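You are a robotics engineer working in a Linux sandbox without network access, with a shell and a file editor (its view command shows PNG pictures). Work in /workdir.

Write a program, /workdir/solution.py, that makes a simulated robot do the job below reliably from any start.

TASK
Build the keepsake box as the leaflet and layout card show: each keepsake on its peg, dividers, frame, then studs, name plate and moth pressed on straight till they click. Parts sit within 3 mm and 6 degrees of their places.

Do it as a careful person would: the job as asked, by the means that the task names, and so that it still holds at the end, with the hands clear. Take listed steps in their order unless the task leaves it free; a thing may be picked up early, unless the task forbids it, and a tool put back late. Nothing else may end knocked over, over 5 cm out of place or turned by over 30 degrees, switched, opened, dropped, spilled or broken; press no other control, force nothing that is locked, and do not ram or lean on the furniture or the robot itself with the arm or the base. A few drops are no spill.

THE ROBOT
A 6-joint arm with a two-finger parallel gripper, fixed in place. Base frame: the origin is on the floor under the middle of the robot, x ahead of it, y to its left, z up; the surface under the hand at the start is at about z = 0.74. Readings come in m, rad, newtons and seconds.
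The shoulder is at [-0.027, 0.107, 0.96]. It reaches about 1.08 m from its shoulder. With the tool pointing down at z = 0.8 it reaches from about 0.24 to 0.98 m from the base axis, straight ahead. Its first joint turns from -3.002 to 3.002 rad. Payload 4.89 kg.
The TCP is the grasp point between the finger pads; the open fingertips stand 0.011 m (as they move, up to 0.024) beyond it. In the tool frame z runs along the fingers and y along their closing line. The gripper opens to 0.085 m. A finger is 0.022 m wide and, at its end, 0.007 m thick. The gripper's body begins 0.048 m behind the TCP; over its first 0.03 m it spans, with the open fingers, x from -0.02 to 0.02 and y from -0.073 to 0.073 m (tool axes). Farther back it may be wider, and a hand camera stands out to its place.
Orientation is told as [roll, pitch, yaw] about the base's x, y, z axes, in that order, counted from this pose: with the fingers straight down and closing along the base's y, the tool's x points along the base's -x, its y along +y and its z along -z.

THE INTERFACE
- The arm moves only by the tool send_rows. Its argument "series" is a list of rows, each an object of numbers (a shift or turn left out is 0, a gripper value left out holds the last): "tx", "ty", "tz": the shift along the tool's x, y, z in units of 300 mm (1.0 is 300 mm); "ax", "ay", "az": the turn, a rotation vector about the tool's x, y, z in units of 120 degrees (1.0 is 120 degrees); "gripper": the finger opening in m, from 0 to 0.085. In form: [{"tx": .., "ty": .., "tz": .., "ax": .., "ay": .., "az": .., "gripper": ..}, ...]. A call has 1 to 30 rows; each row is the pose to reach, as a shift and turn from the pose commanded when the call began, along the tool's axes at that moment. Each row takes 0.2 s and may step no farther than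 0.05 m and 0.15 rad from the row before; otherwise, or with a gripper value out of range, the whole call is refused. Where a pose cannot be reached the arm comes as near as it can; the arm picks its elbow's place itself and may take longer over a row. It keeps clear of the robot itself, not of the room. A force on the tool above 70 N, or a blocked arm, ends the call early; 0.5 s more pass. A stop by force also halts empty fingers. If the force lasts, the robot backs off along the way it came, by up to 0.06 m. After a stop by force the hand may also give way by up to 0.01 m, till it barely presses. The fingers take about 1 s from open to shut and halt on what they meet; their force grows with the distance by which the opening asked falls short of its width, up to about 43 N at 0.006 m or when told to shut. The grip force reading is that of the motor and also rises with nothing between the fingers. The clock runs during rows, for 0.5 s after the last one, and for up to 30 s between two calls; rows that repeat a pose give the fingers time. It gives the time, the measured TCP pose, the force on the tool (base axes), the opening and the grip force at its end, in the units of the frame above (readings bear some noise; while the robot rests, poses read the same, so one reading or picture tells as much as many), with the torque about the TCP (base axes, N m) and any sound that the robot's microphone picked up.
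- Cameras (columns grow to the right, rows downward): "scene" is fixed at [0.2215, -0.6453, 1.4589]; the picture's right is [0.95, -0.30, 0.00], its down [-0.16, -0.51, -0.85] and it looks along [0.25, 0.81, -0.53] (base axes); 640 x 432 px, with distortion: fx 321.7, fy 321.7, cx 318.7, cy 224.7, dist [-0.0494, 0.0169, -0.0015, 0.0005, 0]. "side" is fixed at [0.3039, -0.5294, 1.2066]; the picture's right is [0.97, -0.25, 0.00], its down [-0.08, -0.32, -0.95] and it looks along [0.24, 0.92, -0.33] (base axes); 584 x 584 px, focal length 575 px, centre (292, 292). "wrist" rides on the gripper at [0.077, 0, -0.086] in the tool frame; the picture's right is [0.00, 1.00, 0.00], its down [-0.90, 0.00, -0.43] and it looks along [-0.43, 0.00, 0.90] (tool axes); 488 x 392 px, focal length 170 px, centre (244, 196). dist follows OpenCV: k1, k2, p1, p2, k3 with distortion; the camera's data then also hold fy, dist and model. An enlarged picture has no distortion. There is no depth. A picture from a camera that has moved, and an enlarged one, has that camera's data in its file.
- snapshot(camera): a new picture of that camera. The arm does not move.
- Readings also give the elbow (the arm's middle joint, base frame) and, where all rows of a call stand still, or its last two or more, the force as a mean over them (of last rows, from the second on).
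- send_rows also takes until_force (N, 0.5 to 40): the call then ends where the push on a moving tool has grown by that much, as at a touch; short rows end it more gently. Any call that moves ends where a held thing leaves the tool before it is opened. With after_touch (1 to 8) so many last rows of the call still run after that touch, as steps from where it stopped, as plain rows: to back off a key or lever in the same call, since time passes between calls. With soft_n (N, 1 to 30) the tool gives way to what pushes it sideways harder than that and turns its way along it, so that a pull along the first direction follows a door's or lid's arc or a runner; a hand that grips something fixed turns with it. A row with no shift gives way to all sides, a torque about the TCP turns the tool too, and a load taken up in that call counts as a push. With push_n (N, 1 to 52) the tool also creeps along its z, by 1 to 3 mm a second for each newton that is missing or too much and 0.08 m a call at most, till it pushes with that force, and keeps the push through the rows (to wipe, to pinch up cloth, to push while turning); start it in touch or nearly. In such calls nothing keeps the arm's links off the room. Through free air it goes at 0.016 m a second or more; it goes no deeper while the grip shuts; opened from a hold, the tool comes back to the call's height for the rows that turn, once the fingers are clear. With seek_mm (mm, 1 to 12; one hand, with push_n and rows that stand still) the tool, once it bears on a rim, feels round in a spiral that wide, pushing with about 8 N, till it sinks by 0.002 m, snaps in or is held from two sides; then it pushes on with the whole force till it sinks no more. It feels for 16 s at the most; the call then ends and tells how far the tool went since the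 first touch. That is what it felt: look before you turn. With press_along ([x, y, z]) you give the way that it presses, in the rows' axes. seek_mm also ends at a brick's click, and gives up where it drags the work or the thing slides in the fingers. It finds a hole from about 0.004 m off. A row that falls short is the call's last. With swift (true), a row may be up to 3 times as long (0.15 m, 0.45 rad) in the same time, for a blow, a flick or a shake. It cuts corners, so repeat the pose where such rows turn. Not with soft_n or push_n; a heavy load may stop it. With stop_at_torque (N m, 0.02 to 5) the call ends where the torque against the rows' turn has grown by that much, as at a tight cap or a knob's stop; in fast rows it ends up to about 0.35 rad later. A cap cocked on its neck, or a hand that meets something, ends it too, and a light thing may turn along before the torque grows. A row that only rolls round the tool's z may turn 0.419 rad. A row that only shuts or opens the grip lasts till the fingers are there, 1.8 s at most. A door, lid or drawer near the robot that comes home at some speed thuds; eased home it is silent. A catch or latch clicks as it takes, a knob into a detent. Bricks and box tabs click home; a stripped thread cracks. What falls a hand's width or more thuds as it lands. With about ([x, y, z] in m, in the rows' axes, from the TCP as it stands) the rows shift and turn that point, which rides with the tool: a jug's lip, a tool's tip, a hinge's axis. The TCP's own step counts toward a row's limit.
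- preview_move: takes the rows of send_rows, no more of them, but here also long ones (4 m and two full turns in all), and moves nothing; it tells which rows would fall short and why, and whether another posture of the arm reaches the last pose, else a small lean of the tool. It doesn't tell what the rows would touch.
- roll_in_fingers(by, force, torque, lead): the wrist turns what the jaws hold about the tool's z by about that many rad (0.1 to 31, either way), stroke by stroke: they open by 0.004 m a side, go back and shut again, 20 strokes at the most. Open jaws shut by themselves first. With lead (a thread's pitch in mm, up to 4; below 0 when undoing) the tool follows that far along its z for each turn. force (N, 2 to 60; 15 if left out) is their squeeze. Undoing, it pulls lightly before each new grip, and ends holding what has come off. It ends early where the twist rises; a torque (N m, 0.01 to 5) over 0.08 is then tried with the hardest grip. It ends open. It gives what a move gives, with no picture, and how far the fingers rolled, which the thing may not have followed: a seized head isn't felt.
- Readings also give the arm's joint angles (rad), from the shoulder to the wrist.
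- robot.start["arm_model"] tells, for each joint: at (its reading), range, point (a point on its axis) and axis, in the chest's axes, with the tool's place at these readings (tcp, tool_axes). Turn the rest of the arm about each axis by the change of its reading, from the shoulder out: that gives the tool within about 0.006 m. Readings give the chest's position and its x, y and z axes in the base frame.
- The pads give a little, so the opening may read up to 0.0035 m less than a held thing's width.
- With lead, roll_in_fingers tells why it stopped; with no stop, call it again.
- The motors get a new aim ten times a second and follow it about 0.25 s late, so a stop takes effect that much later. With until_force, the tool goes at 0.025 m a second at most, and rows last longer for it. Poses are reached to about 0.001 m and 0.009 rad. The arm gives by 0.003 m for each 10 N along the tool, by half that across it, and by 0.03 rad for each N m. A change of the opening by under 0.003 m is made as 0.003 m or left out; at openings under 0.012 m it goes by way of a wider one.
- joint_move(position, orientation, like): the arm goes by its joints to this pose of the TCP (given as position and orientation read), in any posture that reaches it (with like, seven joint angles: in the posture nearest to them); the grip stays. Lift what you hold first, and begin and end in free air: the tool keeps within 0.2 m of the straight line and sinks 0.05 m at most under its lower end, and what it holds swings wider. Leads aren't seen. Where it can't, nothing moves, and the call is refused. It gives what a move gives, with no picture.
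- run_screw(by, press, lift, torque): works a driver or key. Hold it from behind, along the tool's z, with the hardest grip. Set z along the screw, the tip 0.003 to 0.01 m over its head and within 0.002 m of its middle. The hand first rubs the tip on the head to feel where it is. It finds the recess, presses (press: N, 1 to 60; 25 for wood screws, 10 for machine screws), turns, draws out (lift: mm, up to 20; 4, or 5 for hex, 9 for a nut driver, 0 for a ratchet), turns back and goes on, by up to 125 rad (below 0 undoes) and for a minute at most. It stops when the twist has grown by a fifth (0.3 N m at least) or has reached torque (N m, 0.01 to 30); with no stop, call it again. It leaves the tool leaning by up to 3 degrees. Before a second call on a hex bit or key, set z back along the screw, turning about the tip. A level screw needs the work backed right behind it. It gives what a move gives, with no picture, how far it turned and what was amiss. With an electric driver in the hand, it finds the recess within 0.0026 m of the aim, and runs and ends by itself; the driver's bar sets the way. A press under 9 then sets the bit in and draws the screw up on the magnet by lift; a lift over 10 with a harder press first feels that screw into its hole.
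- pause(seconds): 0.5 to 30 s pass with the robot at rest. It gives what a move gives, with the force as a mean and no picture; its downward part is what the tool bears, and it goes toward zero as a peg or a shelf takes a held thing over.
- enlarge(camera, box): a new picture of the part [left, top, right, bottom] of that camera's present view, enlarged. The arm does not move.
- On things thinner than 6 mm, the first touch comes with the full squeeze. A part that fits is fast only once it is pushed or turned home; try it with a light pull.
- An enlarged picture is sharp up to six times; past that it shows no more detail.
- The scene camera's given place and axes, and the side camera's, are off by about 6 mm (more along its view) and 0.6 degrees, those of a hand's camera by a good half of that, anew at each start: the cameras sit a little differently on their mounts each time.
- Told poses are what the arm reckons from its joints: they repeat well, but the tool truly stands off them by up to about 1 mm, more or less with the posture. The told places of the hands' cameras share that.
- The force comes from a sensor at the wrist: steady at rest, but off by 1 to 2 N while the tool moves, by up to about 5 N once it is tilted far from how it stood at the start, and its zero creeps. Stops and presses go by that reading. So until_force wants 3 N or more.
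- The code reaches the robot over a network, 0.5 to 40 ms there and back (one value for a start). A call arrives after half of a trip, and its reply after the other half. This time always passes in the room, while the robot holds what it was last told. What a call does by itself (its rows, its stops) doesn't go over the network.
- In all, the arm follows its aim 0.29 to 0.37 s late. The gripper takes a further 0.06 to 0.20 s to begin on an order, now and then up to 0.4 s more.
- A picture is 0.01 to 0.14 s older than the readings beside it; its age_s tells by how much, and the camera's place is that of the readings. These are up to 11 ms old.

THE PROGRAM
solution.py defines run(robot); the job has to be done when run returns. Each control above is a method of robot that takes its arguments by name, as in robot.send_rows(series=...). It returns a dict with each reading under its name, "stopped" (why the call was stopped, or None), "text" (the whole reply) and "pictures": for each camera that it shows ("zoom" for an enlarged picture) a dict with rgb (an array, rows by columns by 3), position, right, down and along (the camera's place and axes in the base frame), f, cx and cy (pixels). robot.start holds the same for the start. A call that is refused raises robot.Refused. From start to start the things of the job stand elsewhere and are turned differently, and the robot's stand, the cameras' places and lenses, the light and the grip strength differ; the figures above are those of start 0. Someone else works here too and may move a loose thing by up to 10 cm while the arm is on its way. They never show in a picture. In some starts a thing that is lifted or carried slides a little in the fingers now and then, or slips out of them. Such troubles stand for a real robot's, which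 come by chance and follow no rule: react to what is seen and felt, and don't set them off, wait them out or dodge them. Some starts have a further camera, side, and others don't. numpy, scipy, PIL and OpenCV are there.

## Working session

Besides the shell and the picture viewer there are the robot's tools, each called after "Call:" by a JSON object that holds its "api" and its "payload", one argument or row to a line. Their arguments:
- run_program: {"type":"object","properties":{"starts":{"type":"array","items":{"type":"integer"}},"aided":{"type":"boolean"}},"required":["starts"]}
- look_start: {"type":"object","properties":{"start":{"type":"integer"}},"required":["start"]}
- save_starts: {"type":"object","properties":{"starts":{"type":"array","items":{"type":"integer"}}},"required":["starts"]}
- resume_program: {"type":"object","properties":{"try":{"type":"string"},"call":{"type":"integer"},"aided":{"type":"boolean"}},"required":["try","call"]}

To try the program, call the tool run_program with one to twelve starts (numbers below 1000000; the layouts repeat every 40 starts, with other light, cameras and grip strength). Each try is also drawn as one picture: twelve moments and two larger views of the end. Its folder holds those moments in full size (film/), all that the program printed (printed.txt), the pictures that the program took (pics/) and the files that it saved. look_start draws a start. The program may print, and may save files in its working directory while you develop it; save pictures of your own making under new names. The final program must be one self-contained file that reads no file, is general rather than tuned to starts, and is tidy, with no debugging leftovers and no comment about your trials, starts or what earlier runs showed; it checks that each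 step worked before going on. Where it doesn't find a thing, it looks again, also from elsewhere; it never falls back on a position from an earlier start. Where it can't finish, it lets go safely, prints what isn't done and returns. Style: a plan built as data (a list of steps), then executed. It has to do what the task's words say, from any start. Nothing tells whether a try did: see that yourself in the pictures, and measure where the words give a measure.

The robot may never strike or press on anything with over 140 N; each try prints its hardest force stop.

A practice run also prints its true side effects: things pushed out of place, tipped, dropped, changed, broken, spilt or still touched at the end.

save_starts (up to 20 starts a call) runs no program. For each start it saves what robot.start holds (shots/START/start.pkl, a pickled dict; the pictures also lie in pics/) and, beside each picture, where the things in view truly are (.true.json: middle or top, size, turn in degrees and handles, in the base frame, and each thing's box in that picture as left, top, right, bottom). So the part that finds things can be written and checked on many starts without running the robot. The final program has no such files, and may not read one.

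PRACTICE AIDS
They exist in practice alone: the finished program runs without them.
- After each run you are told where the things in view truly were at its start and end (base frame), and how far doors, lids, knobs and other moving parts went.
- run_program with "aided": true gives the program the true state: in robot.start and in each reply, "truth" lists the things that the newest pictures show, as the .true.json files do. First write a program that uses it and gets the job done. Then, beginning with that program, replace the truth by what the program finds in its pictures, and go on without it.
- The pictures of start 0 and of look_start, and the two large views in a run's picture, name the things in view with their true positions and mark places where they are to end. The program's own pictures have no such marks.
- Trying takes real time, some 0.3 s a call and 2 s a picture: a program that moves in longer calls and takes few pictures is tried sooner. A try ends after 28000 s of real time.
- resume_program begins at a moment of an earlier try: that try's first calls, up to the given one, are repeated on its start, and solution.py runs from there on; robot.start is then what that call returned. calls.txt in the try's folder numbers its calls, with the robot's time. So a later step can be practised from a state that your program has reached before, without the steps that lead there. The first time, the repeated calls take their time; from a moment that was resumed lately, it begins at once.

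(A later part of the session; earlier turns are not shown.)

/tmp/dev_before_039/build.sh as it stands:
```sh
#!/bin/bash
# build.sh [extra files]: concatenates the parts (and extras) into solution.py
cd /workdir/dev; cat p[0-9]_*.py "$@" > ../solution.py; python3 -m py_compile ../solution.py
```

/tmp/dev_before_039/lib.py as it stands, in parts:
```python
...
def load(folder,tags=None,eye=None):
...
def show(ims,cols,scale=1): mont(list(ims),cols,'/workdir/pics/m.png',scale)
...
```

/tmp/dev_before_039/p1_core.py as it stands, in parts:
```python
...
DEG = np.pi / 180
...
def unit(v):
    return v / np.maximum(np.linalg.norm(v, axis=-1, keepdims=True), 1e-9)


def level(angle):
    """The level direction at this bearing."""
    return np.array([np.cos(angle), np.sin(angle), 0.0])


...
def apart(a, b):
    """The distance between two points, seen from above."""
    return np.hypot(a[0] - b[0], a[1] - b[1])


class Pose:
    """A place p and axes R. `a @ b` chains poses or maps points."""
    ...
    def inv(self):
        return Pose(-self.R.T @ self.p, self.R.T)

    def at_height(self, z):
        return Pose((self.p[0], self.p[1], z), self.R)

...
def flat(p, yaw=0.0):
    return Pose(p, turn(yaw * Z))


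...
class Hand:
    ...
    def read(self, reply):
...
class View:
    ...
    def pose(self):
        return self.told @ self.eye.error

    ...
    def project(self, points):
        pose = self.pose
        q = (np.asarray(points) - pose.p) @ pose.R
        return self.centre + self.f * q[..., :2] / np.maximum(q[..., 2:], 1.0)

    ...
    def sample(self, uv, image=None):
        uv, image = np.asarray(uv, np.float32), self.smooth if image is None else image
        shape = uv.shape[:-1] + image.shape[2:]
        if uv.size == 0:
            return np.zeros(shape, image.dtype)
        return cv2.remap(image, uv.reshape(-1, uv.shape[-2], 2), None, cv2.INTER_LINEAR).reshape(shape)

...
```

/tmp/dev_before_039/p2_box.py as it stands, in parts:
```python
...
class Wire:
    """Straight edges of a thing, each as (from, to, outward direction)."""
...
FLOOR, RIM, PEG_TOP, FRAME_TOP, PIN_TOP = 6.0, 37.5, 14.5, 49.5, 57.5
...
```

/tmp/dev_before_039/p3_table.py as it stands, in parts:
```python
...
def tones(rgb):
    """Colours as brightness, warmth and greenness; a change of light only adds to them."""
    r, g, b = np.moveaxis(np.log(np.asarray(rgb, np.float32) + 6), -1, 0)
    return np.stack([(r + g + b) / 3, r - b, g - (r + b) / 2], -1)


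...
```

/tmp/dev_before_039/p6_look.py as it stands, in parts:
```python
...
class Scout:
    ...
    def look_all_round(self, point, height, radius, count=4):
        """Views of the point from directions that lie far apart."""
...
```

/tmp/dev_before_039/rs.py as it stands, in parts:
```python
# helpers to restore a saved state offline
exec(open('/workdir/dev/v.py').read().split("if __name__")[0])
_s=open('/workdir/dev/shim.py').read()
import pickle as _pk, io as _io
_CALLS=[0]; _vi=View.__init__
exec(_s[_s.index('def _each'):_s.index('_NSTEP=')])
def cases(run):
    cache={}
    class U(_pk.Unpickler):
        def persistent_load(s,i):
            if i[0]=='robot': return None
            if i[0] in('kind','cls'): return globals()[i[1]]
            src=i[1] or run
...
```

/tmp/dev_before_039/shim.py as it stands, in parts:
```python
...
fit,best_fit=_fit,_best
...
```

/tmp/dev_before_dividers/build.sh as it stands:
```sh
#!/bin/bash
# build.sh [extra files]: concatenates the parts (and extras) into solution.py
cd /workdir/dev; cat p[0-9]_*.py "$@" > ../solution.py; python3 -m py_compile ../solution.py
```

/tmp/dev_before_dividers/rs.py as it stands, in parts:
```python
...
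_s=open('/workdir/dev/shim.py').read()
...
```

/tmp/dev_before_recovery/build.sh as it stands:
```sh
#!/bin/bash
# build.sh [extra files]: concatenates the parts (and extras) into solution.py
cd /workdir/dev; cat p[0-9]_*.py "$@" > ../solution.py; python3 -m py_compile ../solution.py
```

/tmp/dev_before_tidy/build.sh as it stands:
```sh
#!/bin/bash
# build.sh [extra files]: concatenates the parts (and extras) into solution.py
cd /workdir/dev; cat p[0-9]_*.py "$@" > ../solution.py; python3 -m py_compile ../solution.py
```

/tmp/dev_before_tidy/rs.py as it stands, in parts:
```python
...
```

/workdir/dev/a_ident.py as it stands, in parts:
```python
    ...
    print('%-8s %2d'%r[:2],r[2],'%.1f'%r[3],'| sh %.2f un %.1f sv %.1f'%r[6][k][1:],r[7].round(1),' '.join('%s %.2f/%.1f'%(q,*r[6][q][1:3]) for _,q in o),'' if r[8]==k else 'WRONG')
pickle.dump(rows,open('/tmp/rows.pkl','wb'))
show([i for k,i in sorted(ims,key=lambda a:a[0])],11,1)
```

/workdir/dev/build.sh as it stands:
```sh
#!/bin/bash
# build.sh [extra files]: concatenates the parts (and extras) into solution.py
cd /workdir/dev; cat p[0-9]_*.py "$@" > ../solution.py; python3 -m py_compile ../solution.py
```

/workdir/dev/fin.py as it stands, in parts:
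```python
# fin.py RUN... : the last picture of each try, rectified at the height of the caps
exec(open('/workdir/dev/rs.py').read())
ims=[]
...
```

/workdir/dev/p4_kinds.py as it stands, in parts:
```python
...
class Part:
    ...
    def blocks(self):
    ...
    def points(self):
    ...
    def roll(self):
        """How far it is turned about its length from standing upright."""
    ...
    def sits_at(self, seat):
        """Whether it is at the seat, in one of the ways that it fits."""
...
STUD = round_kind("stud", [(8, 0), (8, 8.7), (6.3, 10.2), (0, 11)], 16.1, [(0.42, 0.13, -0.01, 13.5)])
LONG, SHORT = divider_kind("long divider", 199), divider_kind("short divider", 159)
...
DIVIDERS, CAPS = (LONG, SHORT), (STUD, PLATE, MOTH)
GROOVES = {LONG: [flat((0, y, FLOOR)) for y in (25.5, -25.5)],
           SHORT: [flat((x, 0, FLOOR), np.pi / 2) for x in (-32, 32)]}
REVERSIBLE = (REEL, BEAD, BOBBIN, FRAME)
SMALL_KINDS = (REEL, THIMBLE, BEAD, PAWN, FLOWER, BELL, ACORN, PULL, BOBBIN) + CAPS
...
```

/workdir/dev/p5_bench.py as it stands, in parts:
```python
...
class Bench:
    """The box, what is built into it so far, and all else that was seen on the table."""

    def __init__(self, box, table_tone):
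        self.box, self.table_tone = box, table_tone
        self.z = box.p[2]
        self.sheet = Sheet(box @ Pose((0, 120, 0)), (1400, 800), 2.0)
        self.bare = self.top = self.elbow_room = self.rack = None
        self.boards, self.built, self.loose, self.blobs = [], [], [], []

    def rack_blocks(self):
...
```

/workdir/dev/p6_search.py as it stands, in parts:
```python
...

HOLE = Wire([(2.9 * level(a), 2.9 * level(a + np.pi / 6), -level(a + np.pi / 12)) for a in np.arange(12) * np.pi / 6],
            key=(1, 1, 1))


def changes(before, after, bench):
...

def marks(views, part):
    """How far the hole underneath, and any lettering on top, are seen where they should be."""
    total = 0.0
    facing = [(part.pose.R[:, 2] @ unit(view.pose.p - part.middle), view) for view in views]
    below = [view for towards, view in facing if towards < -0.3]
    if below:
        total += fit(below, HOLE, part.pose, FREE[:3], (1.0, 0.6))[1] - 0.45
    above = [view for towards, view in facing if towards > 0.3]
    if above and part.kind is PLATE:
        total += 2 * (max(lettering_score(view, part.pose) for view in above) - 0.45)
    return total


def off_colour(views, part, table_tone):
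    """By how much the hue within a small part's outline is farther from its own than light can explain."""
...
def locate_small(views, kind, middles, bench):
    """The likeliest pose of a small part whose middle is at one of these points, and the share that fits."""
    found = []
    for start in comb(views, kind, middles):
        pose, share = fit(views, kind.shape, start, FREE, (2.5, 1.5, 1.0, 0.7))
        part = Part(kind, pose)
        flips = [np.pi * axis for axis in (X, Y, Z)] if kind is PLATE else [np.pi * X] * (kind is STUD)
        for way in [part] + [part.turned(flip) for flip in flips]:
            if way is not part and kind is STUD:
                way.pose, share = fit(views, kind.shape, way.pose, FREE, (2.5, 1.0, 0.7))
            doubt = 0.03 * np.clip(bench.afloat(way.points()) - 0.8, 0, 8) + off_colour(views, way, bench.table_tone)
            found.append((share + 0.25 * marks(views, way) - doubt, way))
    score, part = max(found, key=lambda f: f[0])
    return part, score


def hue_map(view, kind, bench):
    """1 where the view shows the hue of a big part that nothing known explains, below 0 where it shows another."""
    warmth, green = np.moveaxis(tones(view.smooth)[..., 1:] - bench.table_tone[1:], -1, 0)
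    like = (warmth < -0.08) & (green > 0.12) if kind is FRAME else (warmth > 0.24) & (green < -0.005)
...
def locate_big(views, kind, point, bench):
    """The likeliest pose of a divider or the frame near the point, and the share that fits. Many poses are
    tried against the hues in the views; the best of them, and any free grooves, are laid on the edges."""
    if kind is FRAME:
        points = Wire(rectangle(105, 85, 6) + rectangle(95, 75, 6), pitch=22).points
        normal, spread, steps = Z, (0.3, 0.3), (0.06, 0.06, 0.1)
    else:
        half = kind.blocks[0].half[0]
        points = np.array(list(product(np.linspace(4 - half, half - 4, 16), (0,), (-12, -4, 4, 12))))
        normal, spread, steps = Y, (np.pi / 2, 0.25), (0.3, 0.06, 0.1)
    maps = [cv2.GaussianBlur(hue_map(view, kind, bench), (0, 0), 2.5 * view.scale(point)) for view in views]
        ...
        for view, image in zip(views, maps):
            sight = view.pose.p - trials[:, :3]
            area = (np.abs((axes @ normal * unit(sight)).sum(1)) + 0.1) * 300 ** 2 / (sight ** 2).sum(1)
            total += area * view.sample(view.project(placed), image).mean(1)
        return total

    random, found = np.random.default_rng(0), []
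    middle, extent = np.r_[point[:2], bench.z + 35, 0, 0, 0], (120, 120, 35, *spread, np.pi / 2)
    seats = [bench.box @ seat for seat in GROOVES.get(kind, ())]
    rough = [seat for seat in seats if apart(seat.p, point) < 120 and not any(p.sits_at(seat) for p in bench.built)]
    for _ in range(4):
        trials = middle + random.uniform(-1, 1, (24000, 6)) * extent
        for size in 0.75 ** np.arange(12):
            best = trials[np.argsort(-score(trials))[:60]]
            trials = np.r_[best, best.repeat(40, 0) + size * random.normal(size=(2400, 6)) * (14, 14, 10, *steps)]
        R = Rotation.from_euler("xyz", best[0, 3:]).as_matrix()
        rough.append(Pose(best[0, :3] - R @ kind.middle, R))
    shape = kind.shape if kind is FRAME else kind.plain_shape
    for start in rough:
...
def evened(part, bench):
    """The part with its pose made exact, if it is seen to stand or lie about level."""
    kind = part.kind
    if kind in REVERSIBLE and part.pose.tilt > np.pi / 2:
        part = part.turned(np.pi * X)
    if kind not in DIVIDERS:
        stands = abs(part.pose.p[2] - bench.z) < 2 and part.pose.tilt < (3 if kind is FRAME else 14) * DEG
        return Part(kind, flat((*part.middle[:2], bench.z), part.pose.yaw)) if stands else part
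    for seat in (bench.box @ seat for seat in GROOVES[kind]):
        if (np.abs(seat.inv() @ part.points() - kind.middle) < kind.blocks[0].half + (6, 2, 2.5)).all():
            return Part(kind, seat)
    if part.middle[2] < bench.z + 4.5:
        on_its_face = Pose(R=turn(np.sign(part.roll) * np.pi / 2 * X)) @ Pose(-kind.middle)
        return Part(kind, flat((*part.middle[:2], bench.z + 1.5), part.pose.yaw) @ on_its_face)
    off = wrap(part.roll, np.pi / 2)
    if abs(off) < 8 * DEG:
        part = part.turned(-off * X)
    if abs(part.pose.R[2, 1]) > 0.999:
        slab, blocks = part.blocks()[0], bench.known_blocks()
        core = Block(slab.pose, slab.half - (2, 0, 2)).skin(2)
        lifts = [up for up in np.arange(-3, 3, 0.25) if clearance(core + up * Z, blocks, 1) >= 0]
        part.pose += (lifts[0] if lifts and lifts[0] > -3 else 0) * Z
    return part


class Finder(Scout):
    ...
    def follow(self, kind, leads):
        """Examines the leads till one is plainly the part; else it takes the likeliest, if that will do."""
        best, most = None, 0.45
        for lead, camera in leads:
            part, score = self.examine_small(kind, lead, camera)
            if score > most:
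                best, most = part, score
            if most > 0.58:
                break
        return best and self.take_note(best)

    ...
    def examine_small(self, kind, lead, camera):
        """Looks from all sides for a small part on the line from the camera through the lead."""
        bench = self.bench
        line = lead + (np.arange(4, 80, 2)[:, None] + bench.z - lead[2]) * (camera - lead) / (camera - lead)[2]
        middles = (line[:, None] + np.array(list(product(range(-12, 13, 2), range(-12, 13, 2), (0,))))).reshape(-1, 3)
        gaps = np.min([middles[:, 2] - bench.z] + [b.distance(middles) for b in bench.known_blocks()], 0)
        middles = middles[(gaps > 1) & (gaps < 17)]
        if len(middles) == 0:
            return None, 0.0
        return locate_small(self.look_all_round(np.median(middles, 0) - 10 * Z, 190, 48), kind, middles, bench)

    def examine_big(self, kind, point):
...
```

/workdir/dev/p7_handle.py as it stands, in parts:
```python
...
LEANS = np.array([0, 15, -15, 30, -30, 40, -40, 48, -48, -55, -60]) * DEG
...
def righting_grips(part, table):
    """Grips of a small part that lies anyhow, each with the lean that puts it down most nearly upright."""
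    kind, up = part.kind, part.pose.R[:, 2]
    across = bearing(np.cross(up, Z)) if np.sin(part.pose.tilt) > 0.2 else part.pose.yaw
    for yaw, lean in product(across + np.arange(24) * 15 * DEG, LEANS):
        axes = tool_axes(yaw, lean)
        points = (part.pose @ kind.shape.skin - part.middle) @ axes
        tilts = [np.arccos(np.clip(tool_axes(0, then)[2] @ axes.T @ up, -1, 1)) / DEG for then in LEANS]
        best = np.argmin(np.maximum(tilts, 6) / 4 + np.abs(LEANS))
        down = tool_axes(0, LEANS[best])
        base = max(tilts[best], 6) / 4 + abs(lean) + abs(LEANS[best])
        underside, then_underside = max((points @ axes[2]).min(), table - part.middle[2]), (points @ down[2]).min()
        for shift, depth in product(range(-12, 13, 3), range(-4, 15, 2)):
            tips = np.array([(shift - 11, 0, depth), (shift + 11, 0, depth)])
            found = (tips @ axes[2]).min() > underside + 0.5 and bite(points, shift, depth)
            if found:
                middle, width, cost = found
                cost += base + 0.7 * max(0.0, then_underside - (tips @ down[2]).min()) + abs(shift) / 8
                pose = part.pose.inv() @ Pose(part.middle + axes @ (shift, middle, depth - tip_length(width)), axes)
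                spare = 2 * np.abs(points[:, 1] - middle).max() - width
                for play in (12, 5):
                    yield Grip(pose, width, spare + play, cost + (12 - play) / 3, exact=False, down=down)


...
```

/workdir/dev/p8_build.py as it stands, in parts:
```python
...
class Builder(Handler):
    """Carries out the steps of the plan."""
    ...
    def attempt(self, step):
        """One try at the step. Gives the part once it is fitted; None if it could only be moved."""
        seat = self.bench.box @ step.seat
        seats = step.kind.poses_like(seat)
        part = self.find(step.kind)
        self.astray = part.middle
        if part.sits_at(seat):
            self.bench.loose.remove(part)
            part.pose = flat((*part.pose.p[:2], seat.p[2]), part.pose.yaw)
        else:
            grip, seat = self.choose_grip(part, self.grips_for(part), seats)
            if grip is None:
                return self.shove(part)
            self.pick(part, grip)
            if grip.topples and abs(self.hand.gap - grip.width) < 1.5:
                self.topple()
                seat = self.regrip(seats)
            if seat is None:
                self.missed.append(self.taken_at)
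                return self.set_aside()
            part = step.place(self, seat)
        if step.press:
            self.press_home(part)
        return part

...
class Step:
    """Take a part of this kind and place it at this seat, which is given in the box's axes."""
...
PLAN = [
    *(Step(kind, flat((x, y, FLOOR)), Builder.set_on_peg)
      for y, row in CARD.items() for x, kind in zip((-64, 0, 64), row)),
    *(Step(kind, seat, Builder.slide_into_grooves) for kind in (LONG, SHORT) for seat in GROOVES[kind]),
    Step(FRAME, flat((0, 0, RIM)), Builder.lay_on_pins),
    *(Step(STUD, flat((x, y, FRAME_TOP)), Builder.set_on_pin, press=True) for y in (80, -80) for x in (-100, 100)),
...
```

```bash
cd /workdir && cat > /tmp/b.py <<'E'
exec(open('/workdir/dev/rs.py').read())
out=pickle.load(open('/tmp/studs.pkl','rb'))
FACE=np.array([[r*level(a) for a in np.arange(32)*np.pi/16] for r in (4,4.8,5.6,6.4)])
def rough(view,pose):
    b=tones(view.sample(view.project(pose@FACE)))[...,0]
    return np.abs(b-np.roll(b,2,1)).mean()
rows=[];tiles=[]
cache={}
for run,call,ids,ways,mid in out:
    if run not in cache: cache={run:{v.n:v for v in load('runs/'+run,{i for o in out if o[0]==run for i in o[2]})}}
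    views=[cache[run][i] for i in ids]; f=[]
    for p,R,share,afl in ways:
        part=Part(STUD,Pose(p,R)); facing=[(R[:,2]@unit(v.pose.p-part.middle),v) for v in views]
        below=[v for t,v in facing if t<-0.3]
        f.append((share,marks(views,part),np.mean([rough(v,part.pose) for v in below]) if below else np.nan,min(t for t,_ in facing),afl))
    tilt=Pose(*ways[0][:2]).tilt/DEG
    rows.append((run,call,tilt,f,mid))
    # picture of the end seen most squarely
    part=Part(STUD,Pose(*ways[0][:2])); t,v=max(((part.pose.R[:,2]@unit(v.pose.p-part.middle),v) for v in views),key=lambda q:abs(q[0]))
    c=v.project(part.middle).astype(int); im=cv2.copyMakeBorder(bgr(v,False),60,60,60,60,0)[c[1]:c[1]+120,c[0]:c[0]+120]
    im=np.clip(im*(130/np.percentile(im,85)),0,255).astype(np.uint8); im=cv2.resize(im,(96,96)); k=0 if t<0 else 1
    cv2.putText(im,'%s%d'%('UD'[k],len(rows)-1),(1,10),0,0.36,(0,255,255),1); cv2.putText(im,'r%.0f h%.0f'%(100*f[k][2],100*(f[k][1]+.45)),(1,93),0,0.36,(0,255,0),1)
    tiles.append((f[k][2],im,tilt,mid))
pickle.dump(rows,open('/tmp/rows.pkl','wb'))
sel=sorted([t for t in tiles if 50<t[2]<130 or t[2]>150],key=lambda t:t[0]); print(len(sel))
print('upright: roughness of the dome',np.sort([round(100*t[0]) for t in tiles if t[2]<20 and np.isfinite(t[0])]))
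show([t[1] for t in sel],16,1)
E
python3 /tmp/b.py
```

```text
81
upright: roughness of the dome [10 11 11 11 11 11 12 12 12 12 12 12 12 12 12 12 12 12 12 12 12 12 12 12 12 12 12 12 12 12 12 12 12 12 12 12 12 12 12 12 12 12 12 12 12 13 13 13 13 13 13 13 13 13 13 13
 13 13 13 13 13 13 13 13 14 14 14 14 14 14 14 14 14 15 15 16]
```

View /workdir/pics/m.png

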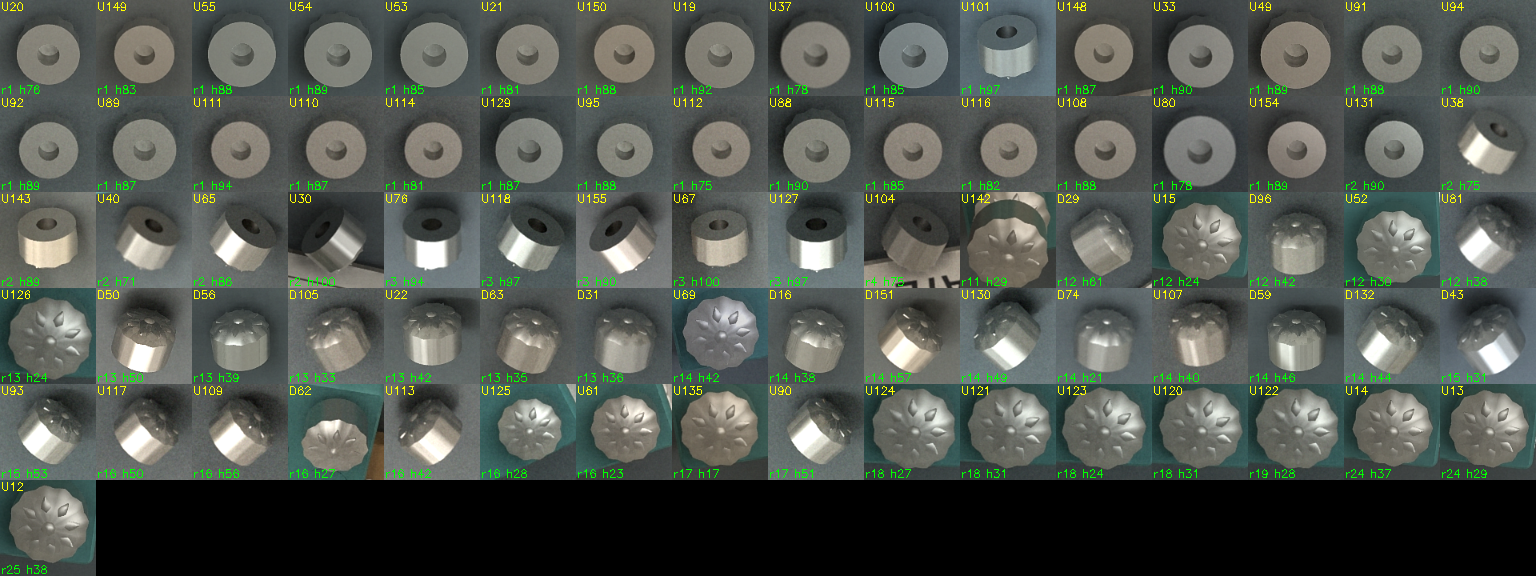

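```bash
cd /workdir && python3 - <<'E'
def sub(p,old,new):
    s=open(p).read(); assert s.count(old)==1,(p,old); open(p,'w').write(s.replace(old,new))
S='dev/p6_search.py'
sub(S,'''            key=(1, 1, 1))
''','''            key=(1, 1, 1))
ROUND_THE_HOLE = np.array([[r * level(a) for a in np.arange(32) * np.pi / 16] for r in (4, 4.8, 5.6, 6.4)])
''')
sub(S,'''def marks(views, part):
    """How far the hole underneath, and any lettering on top, are seen where they should be."""
''','''def roughness(view, part):
    """How much the brightness changes round the hole. A stud's underside is smooth; its top has a pattern."""
    brightness = tones(view.sample(view.project(part.pose @ ROUND_THE_HOLE)))[..., 0]
    return np.abs(brightness - np.roll(brightness, 2, 1)).mean()


def marks(views, part):
    """How far the underside with its hole, and any lettering on top, are seen where they should be."""
''')
sub(S,'''FREE[:3], (1.0, 0.6))[1] - 0.45
''','''FREE[:3], (1.0, 0.6))[1] - 0.45
    if below and part.kind is STUD:
        total -= np.mean([roughness(view, part) for view in below]) > 0.07
''')
sub(S,'''            found.append((share + 0.25 * marks(views, way) - doubt, way))
''','''            found.append((share + 0.25 * marks(views, way) - doubt, way))
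    if kind in CAPS and apart(bench.seat.p, middles.mean(0)) < 25:
        starts = [bench.seat + proud * Z for proud in (0, 2, 4)]
        pose, share = best_fit(views, kind.shape, starts, kind.freedom, (2.5, 1.0, 0.7))
        on_its_pin = Part(kind, pose.at_height(bench.seat.p[2]))
        if on_its_pin.sits_at(bench.seat):
            found.append((share + 0.15 - off_colour(views, Part(kind, pose), bench.table_tone), on_its_pin))
''')
sub(S,'''        return locate_small(self.look_all_round(np.median(middles, 0) - 10 * Z, 190, 48), kind, middles, bench)
''','''        views = self.look_all_round(np.median(middles, 0) - 10 * Z, 190, 48)
        part, score = locate_small(views, kind, middles, bench)
        if 0.2 < score < PLAIN:
            middles += (part.middle - middles.mean(0)) * (1, 1, 0)
            return max((part, score), locate_small(views, kind, middles, bench), key=lambda found: found[1])
        return part, score
''')
sub(S,'''            if most > 0.58:
''','''            if most > PLAIN:
''')
sub(S,'''        best, most = None, 0.45
''','''        best, most = None, LIKELY
''')
sub(S,'''
HOLE = Wire(''','''
LIKELY, PLAIN = 0.45, 0.58
HOLE = Wire(''')
sub(S,'''    seats = [bench.box @ seat for seat in GROOVES.get(kind, ())]
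    rough = [seat for seat in seats if apart(seat.p, point) < 120 and not any(p.sits_at(seat) for p in bench.built)]
''','''    rough = [bench.seat] if apart(bench.seat.p, point) < 120 else []
''')
sub(S,'the best of them, and any free grooves, are laid','the best of them, and its seat, are laid')
sub(S,'''    for seat in (bench.box @ seat for seat in GROOVES[kind]):
        if (np.abs(seat.inv() @ part.points() - kind.middle) < kind.blocks[0].half + (6, 2, 2.5)).all():
            return Part(kind, seat)
''','''    if (np.abs(bench.seat.inv() @ part.points() - kind.middle) < kind.blocks[0].half + (6, 2, 2.5)).all():
        return Part(kind, bench.seat)
''')
sub('dev/p4_kinds.py','''GROOVES = {LONG: [flat((0, y, FLOOR)) for y in (25.5, -25.5)],
           SHORT: [flat((x, 0, FLOOR), np.pi / 2) for x in (-32, 32)]}
''','')
B='dev/p8_build.py'
sub(B,'''    *(Step(kind, seat, Builder.slide_into_grooves) for kind in (LONG, SHORT) for seat in GROOVES[kind]),
''','''    *(Step(LONG, flat((0, y, FLOOR)), Builder.slide_into_grooves) for y in (25.5, -25.5)),
    *(Step(SHORT, flat((x, 0, FLOOR), np.pi / 2), Builder.slide_into_grooves) for x in (-32, 32)),
''')
sub(B,'''        seat = self.bench.box @ step.seat
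''','''        seat = self.bench.seat = self.bench.box @ step.seat
''')
sub('dev/p5_bench.py','''    """The box, what is built into it so far, and all else that was seen on the table."""''','''    """The box, what is built into it so far, and all else that was seen on the table.
    `seat` is where the part in work is to go."""''')
sub('dev/p5_bench.py','self.bare = self.top = self.elbow_room = self.rack = None','self.bare = self.top = self.elbow_room = self.rack = self.seat = None')
sub('dev/p7_handle.py','''        base = max(tilts[best], 6) / 4 + abs(lean) + abs(LEANS[best])
''','''        on_end = max(0.0, np.ptp(points @ down[2]) - 35)
        base = max(tilts[best], 6) / 4 + abs(lean) + abs(LEANS[best]) + on_end / 2
''')
E
awk 'length>120{print FILENAME": "FNR}' dev/p[0-9]_*.py
cat > /tmp/a.py <<'E'
exec(open('/workdir/dev/rs.py').read())
import re
def stepof(run,call):
    log=open(f'runs/{run}/log.txt').read(); m=re.search(r'\[%d\|\d+\]\s+locate_'%call,log)
    return int(re.findall(r'== STEP (\d+)',log[:m.start()])[-1])
def case(run,c):
    x=next(ld() for call,name,ld in cases(run) if call==c); x[3].seat=x[3].box@PLAN[stepof(run,c)].seat; return x
def two(views,kind,middles,bench):
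    part,score=locate_small(views,kind,middles,bench)
    if 0.2<score<PLAIN:
        middles=middles+(part.middle-middles.mean(0))*(1,1,0)
        return max((part,score),locate_small(views,kind,middles,bench),key=lambda f:f[1])
    return part,score
if __name__=='__main__':
    out=pickle.load(open('/tmp/studs.pkl','rb'))
    for i in (12,13,14,15,52,61,62,69,120,122,125,126,135,142, 22,81,90,93,107,109,113,117,130, 30,104,29,96):
        run,call,ids,ways,mid=out[i]; x=case(run,call); p,s=two(*x)
        print(i,run[4:],call,np.round(x[3].box.inv()@p.middle),'tilt %.0f'%(p.pose.tilt/DEG),'%.2f'%s,'SEATED'*bool(p.sits_at(x[3].seat)),'flipped'*bool(p.pose.R[:,2]@ways[0][1][:,2]<0),flush=True)
    for c in (927,936,962,971):
        x=case('039_start130',c); p,s=two(*x); print(c,np.round(x[3].box.inv()@p.middle),'tilt %.0f'%(p.pose.tilt/DEG),'%.2f'%s,flush=True)
E
timeout 570 python3 /tmp/a.py; grep -n "force on the tool\|70 N\|above" runs/039_start132/log.txt | grep -v "until_force" | head -3 | cut -c1-200
```

```text
12 start120 1222 [-100.   80.   55.] tilt 0 0.93 SEATED flipped
13 start120 1255 [-101.   79.   55.] tilt 0 0.93 SEATED flipped
14 start120 1294 [-100.   79.   55.] tilt 0 0.87 SEATED flipped
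15 start120 1333 [-100.   80.   55.] tilt 0 0.93 SEATED flipped
52 start121 779 [-99.  80.  55.] tilt 0 0.96 SEATED flipped
61 start125 1292 [-100.   80.   55.] tilt 0 0.91 SEATED flipped
62 start125 1332 [-102.   79.   55.] tilt 0 0.98 SEATED 
69 start129 1143 [100.  80.  55.] tilt 0 0.98 SEATED flipped
120 start131 1076 [-100.   80.   55.] tilt 0 0.86 SEATED flipped
122 start131 1194 [-101.   80.   55.] tilt 0 0.88 SEATED flipped
125 start131 1305 [-99.  79.  55.] tilt 0 0.83 SEATED flipped
126 start131 1337 [-100.   81.   55.] tilt 0 0.92 SEATED flipped
135 start132 1064 [100.  80.  55.] tilt 0 0.95 SEATED flipped
142 start132 1350 [101.  81.  55.] tilt 0 0.75 SEATED flipped
22 start120 1666 [189.  10.   7.] tilt 86 0.67  flipped
81 start138 870 [ 239. -137.    8.] tilt 89 0.61  flipped
90 start122 1361 [235. -13.   9.] tilt 76 0.64  flipped
93 start122 1458 [285. -38.   8.] tilt 89 0.69  flipped
107 start127 1058 [ 122. -160.    8.] tilt 84 0.66  flipped
109 start127 1120 [185. -84.   8.] tilt 82 0.65  flipped
113 start127 1245 [286. -87.   7.] tilt 88 0.62  flipped
117 start127 1364 [ 382. -111.    8.] tilt 83 0.60  flipped
130 start131 1541 [-247.  -88.    7.] tilt 86 0.71  flipped
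30 start124 1361 [116. 248.   8.] tilt 89 0.88  
104 start127 952 [-329.  233.    7.] tilt 93 0.82  
29 start124 1338 [100. 233.   8.] tilt 89 0.80  
96 start122 1552 [453. -64.   8.] tilt 89 0.91  
927 [-208.  148.    4.] tilt 0 0.99
936 [-208.  148.    4.] tilt 1 1.00
962 [-208.  148.    5.] tilt 1 0.95
971 [-209.  148.    4.] tilt 1 0.94
```

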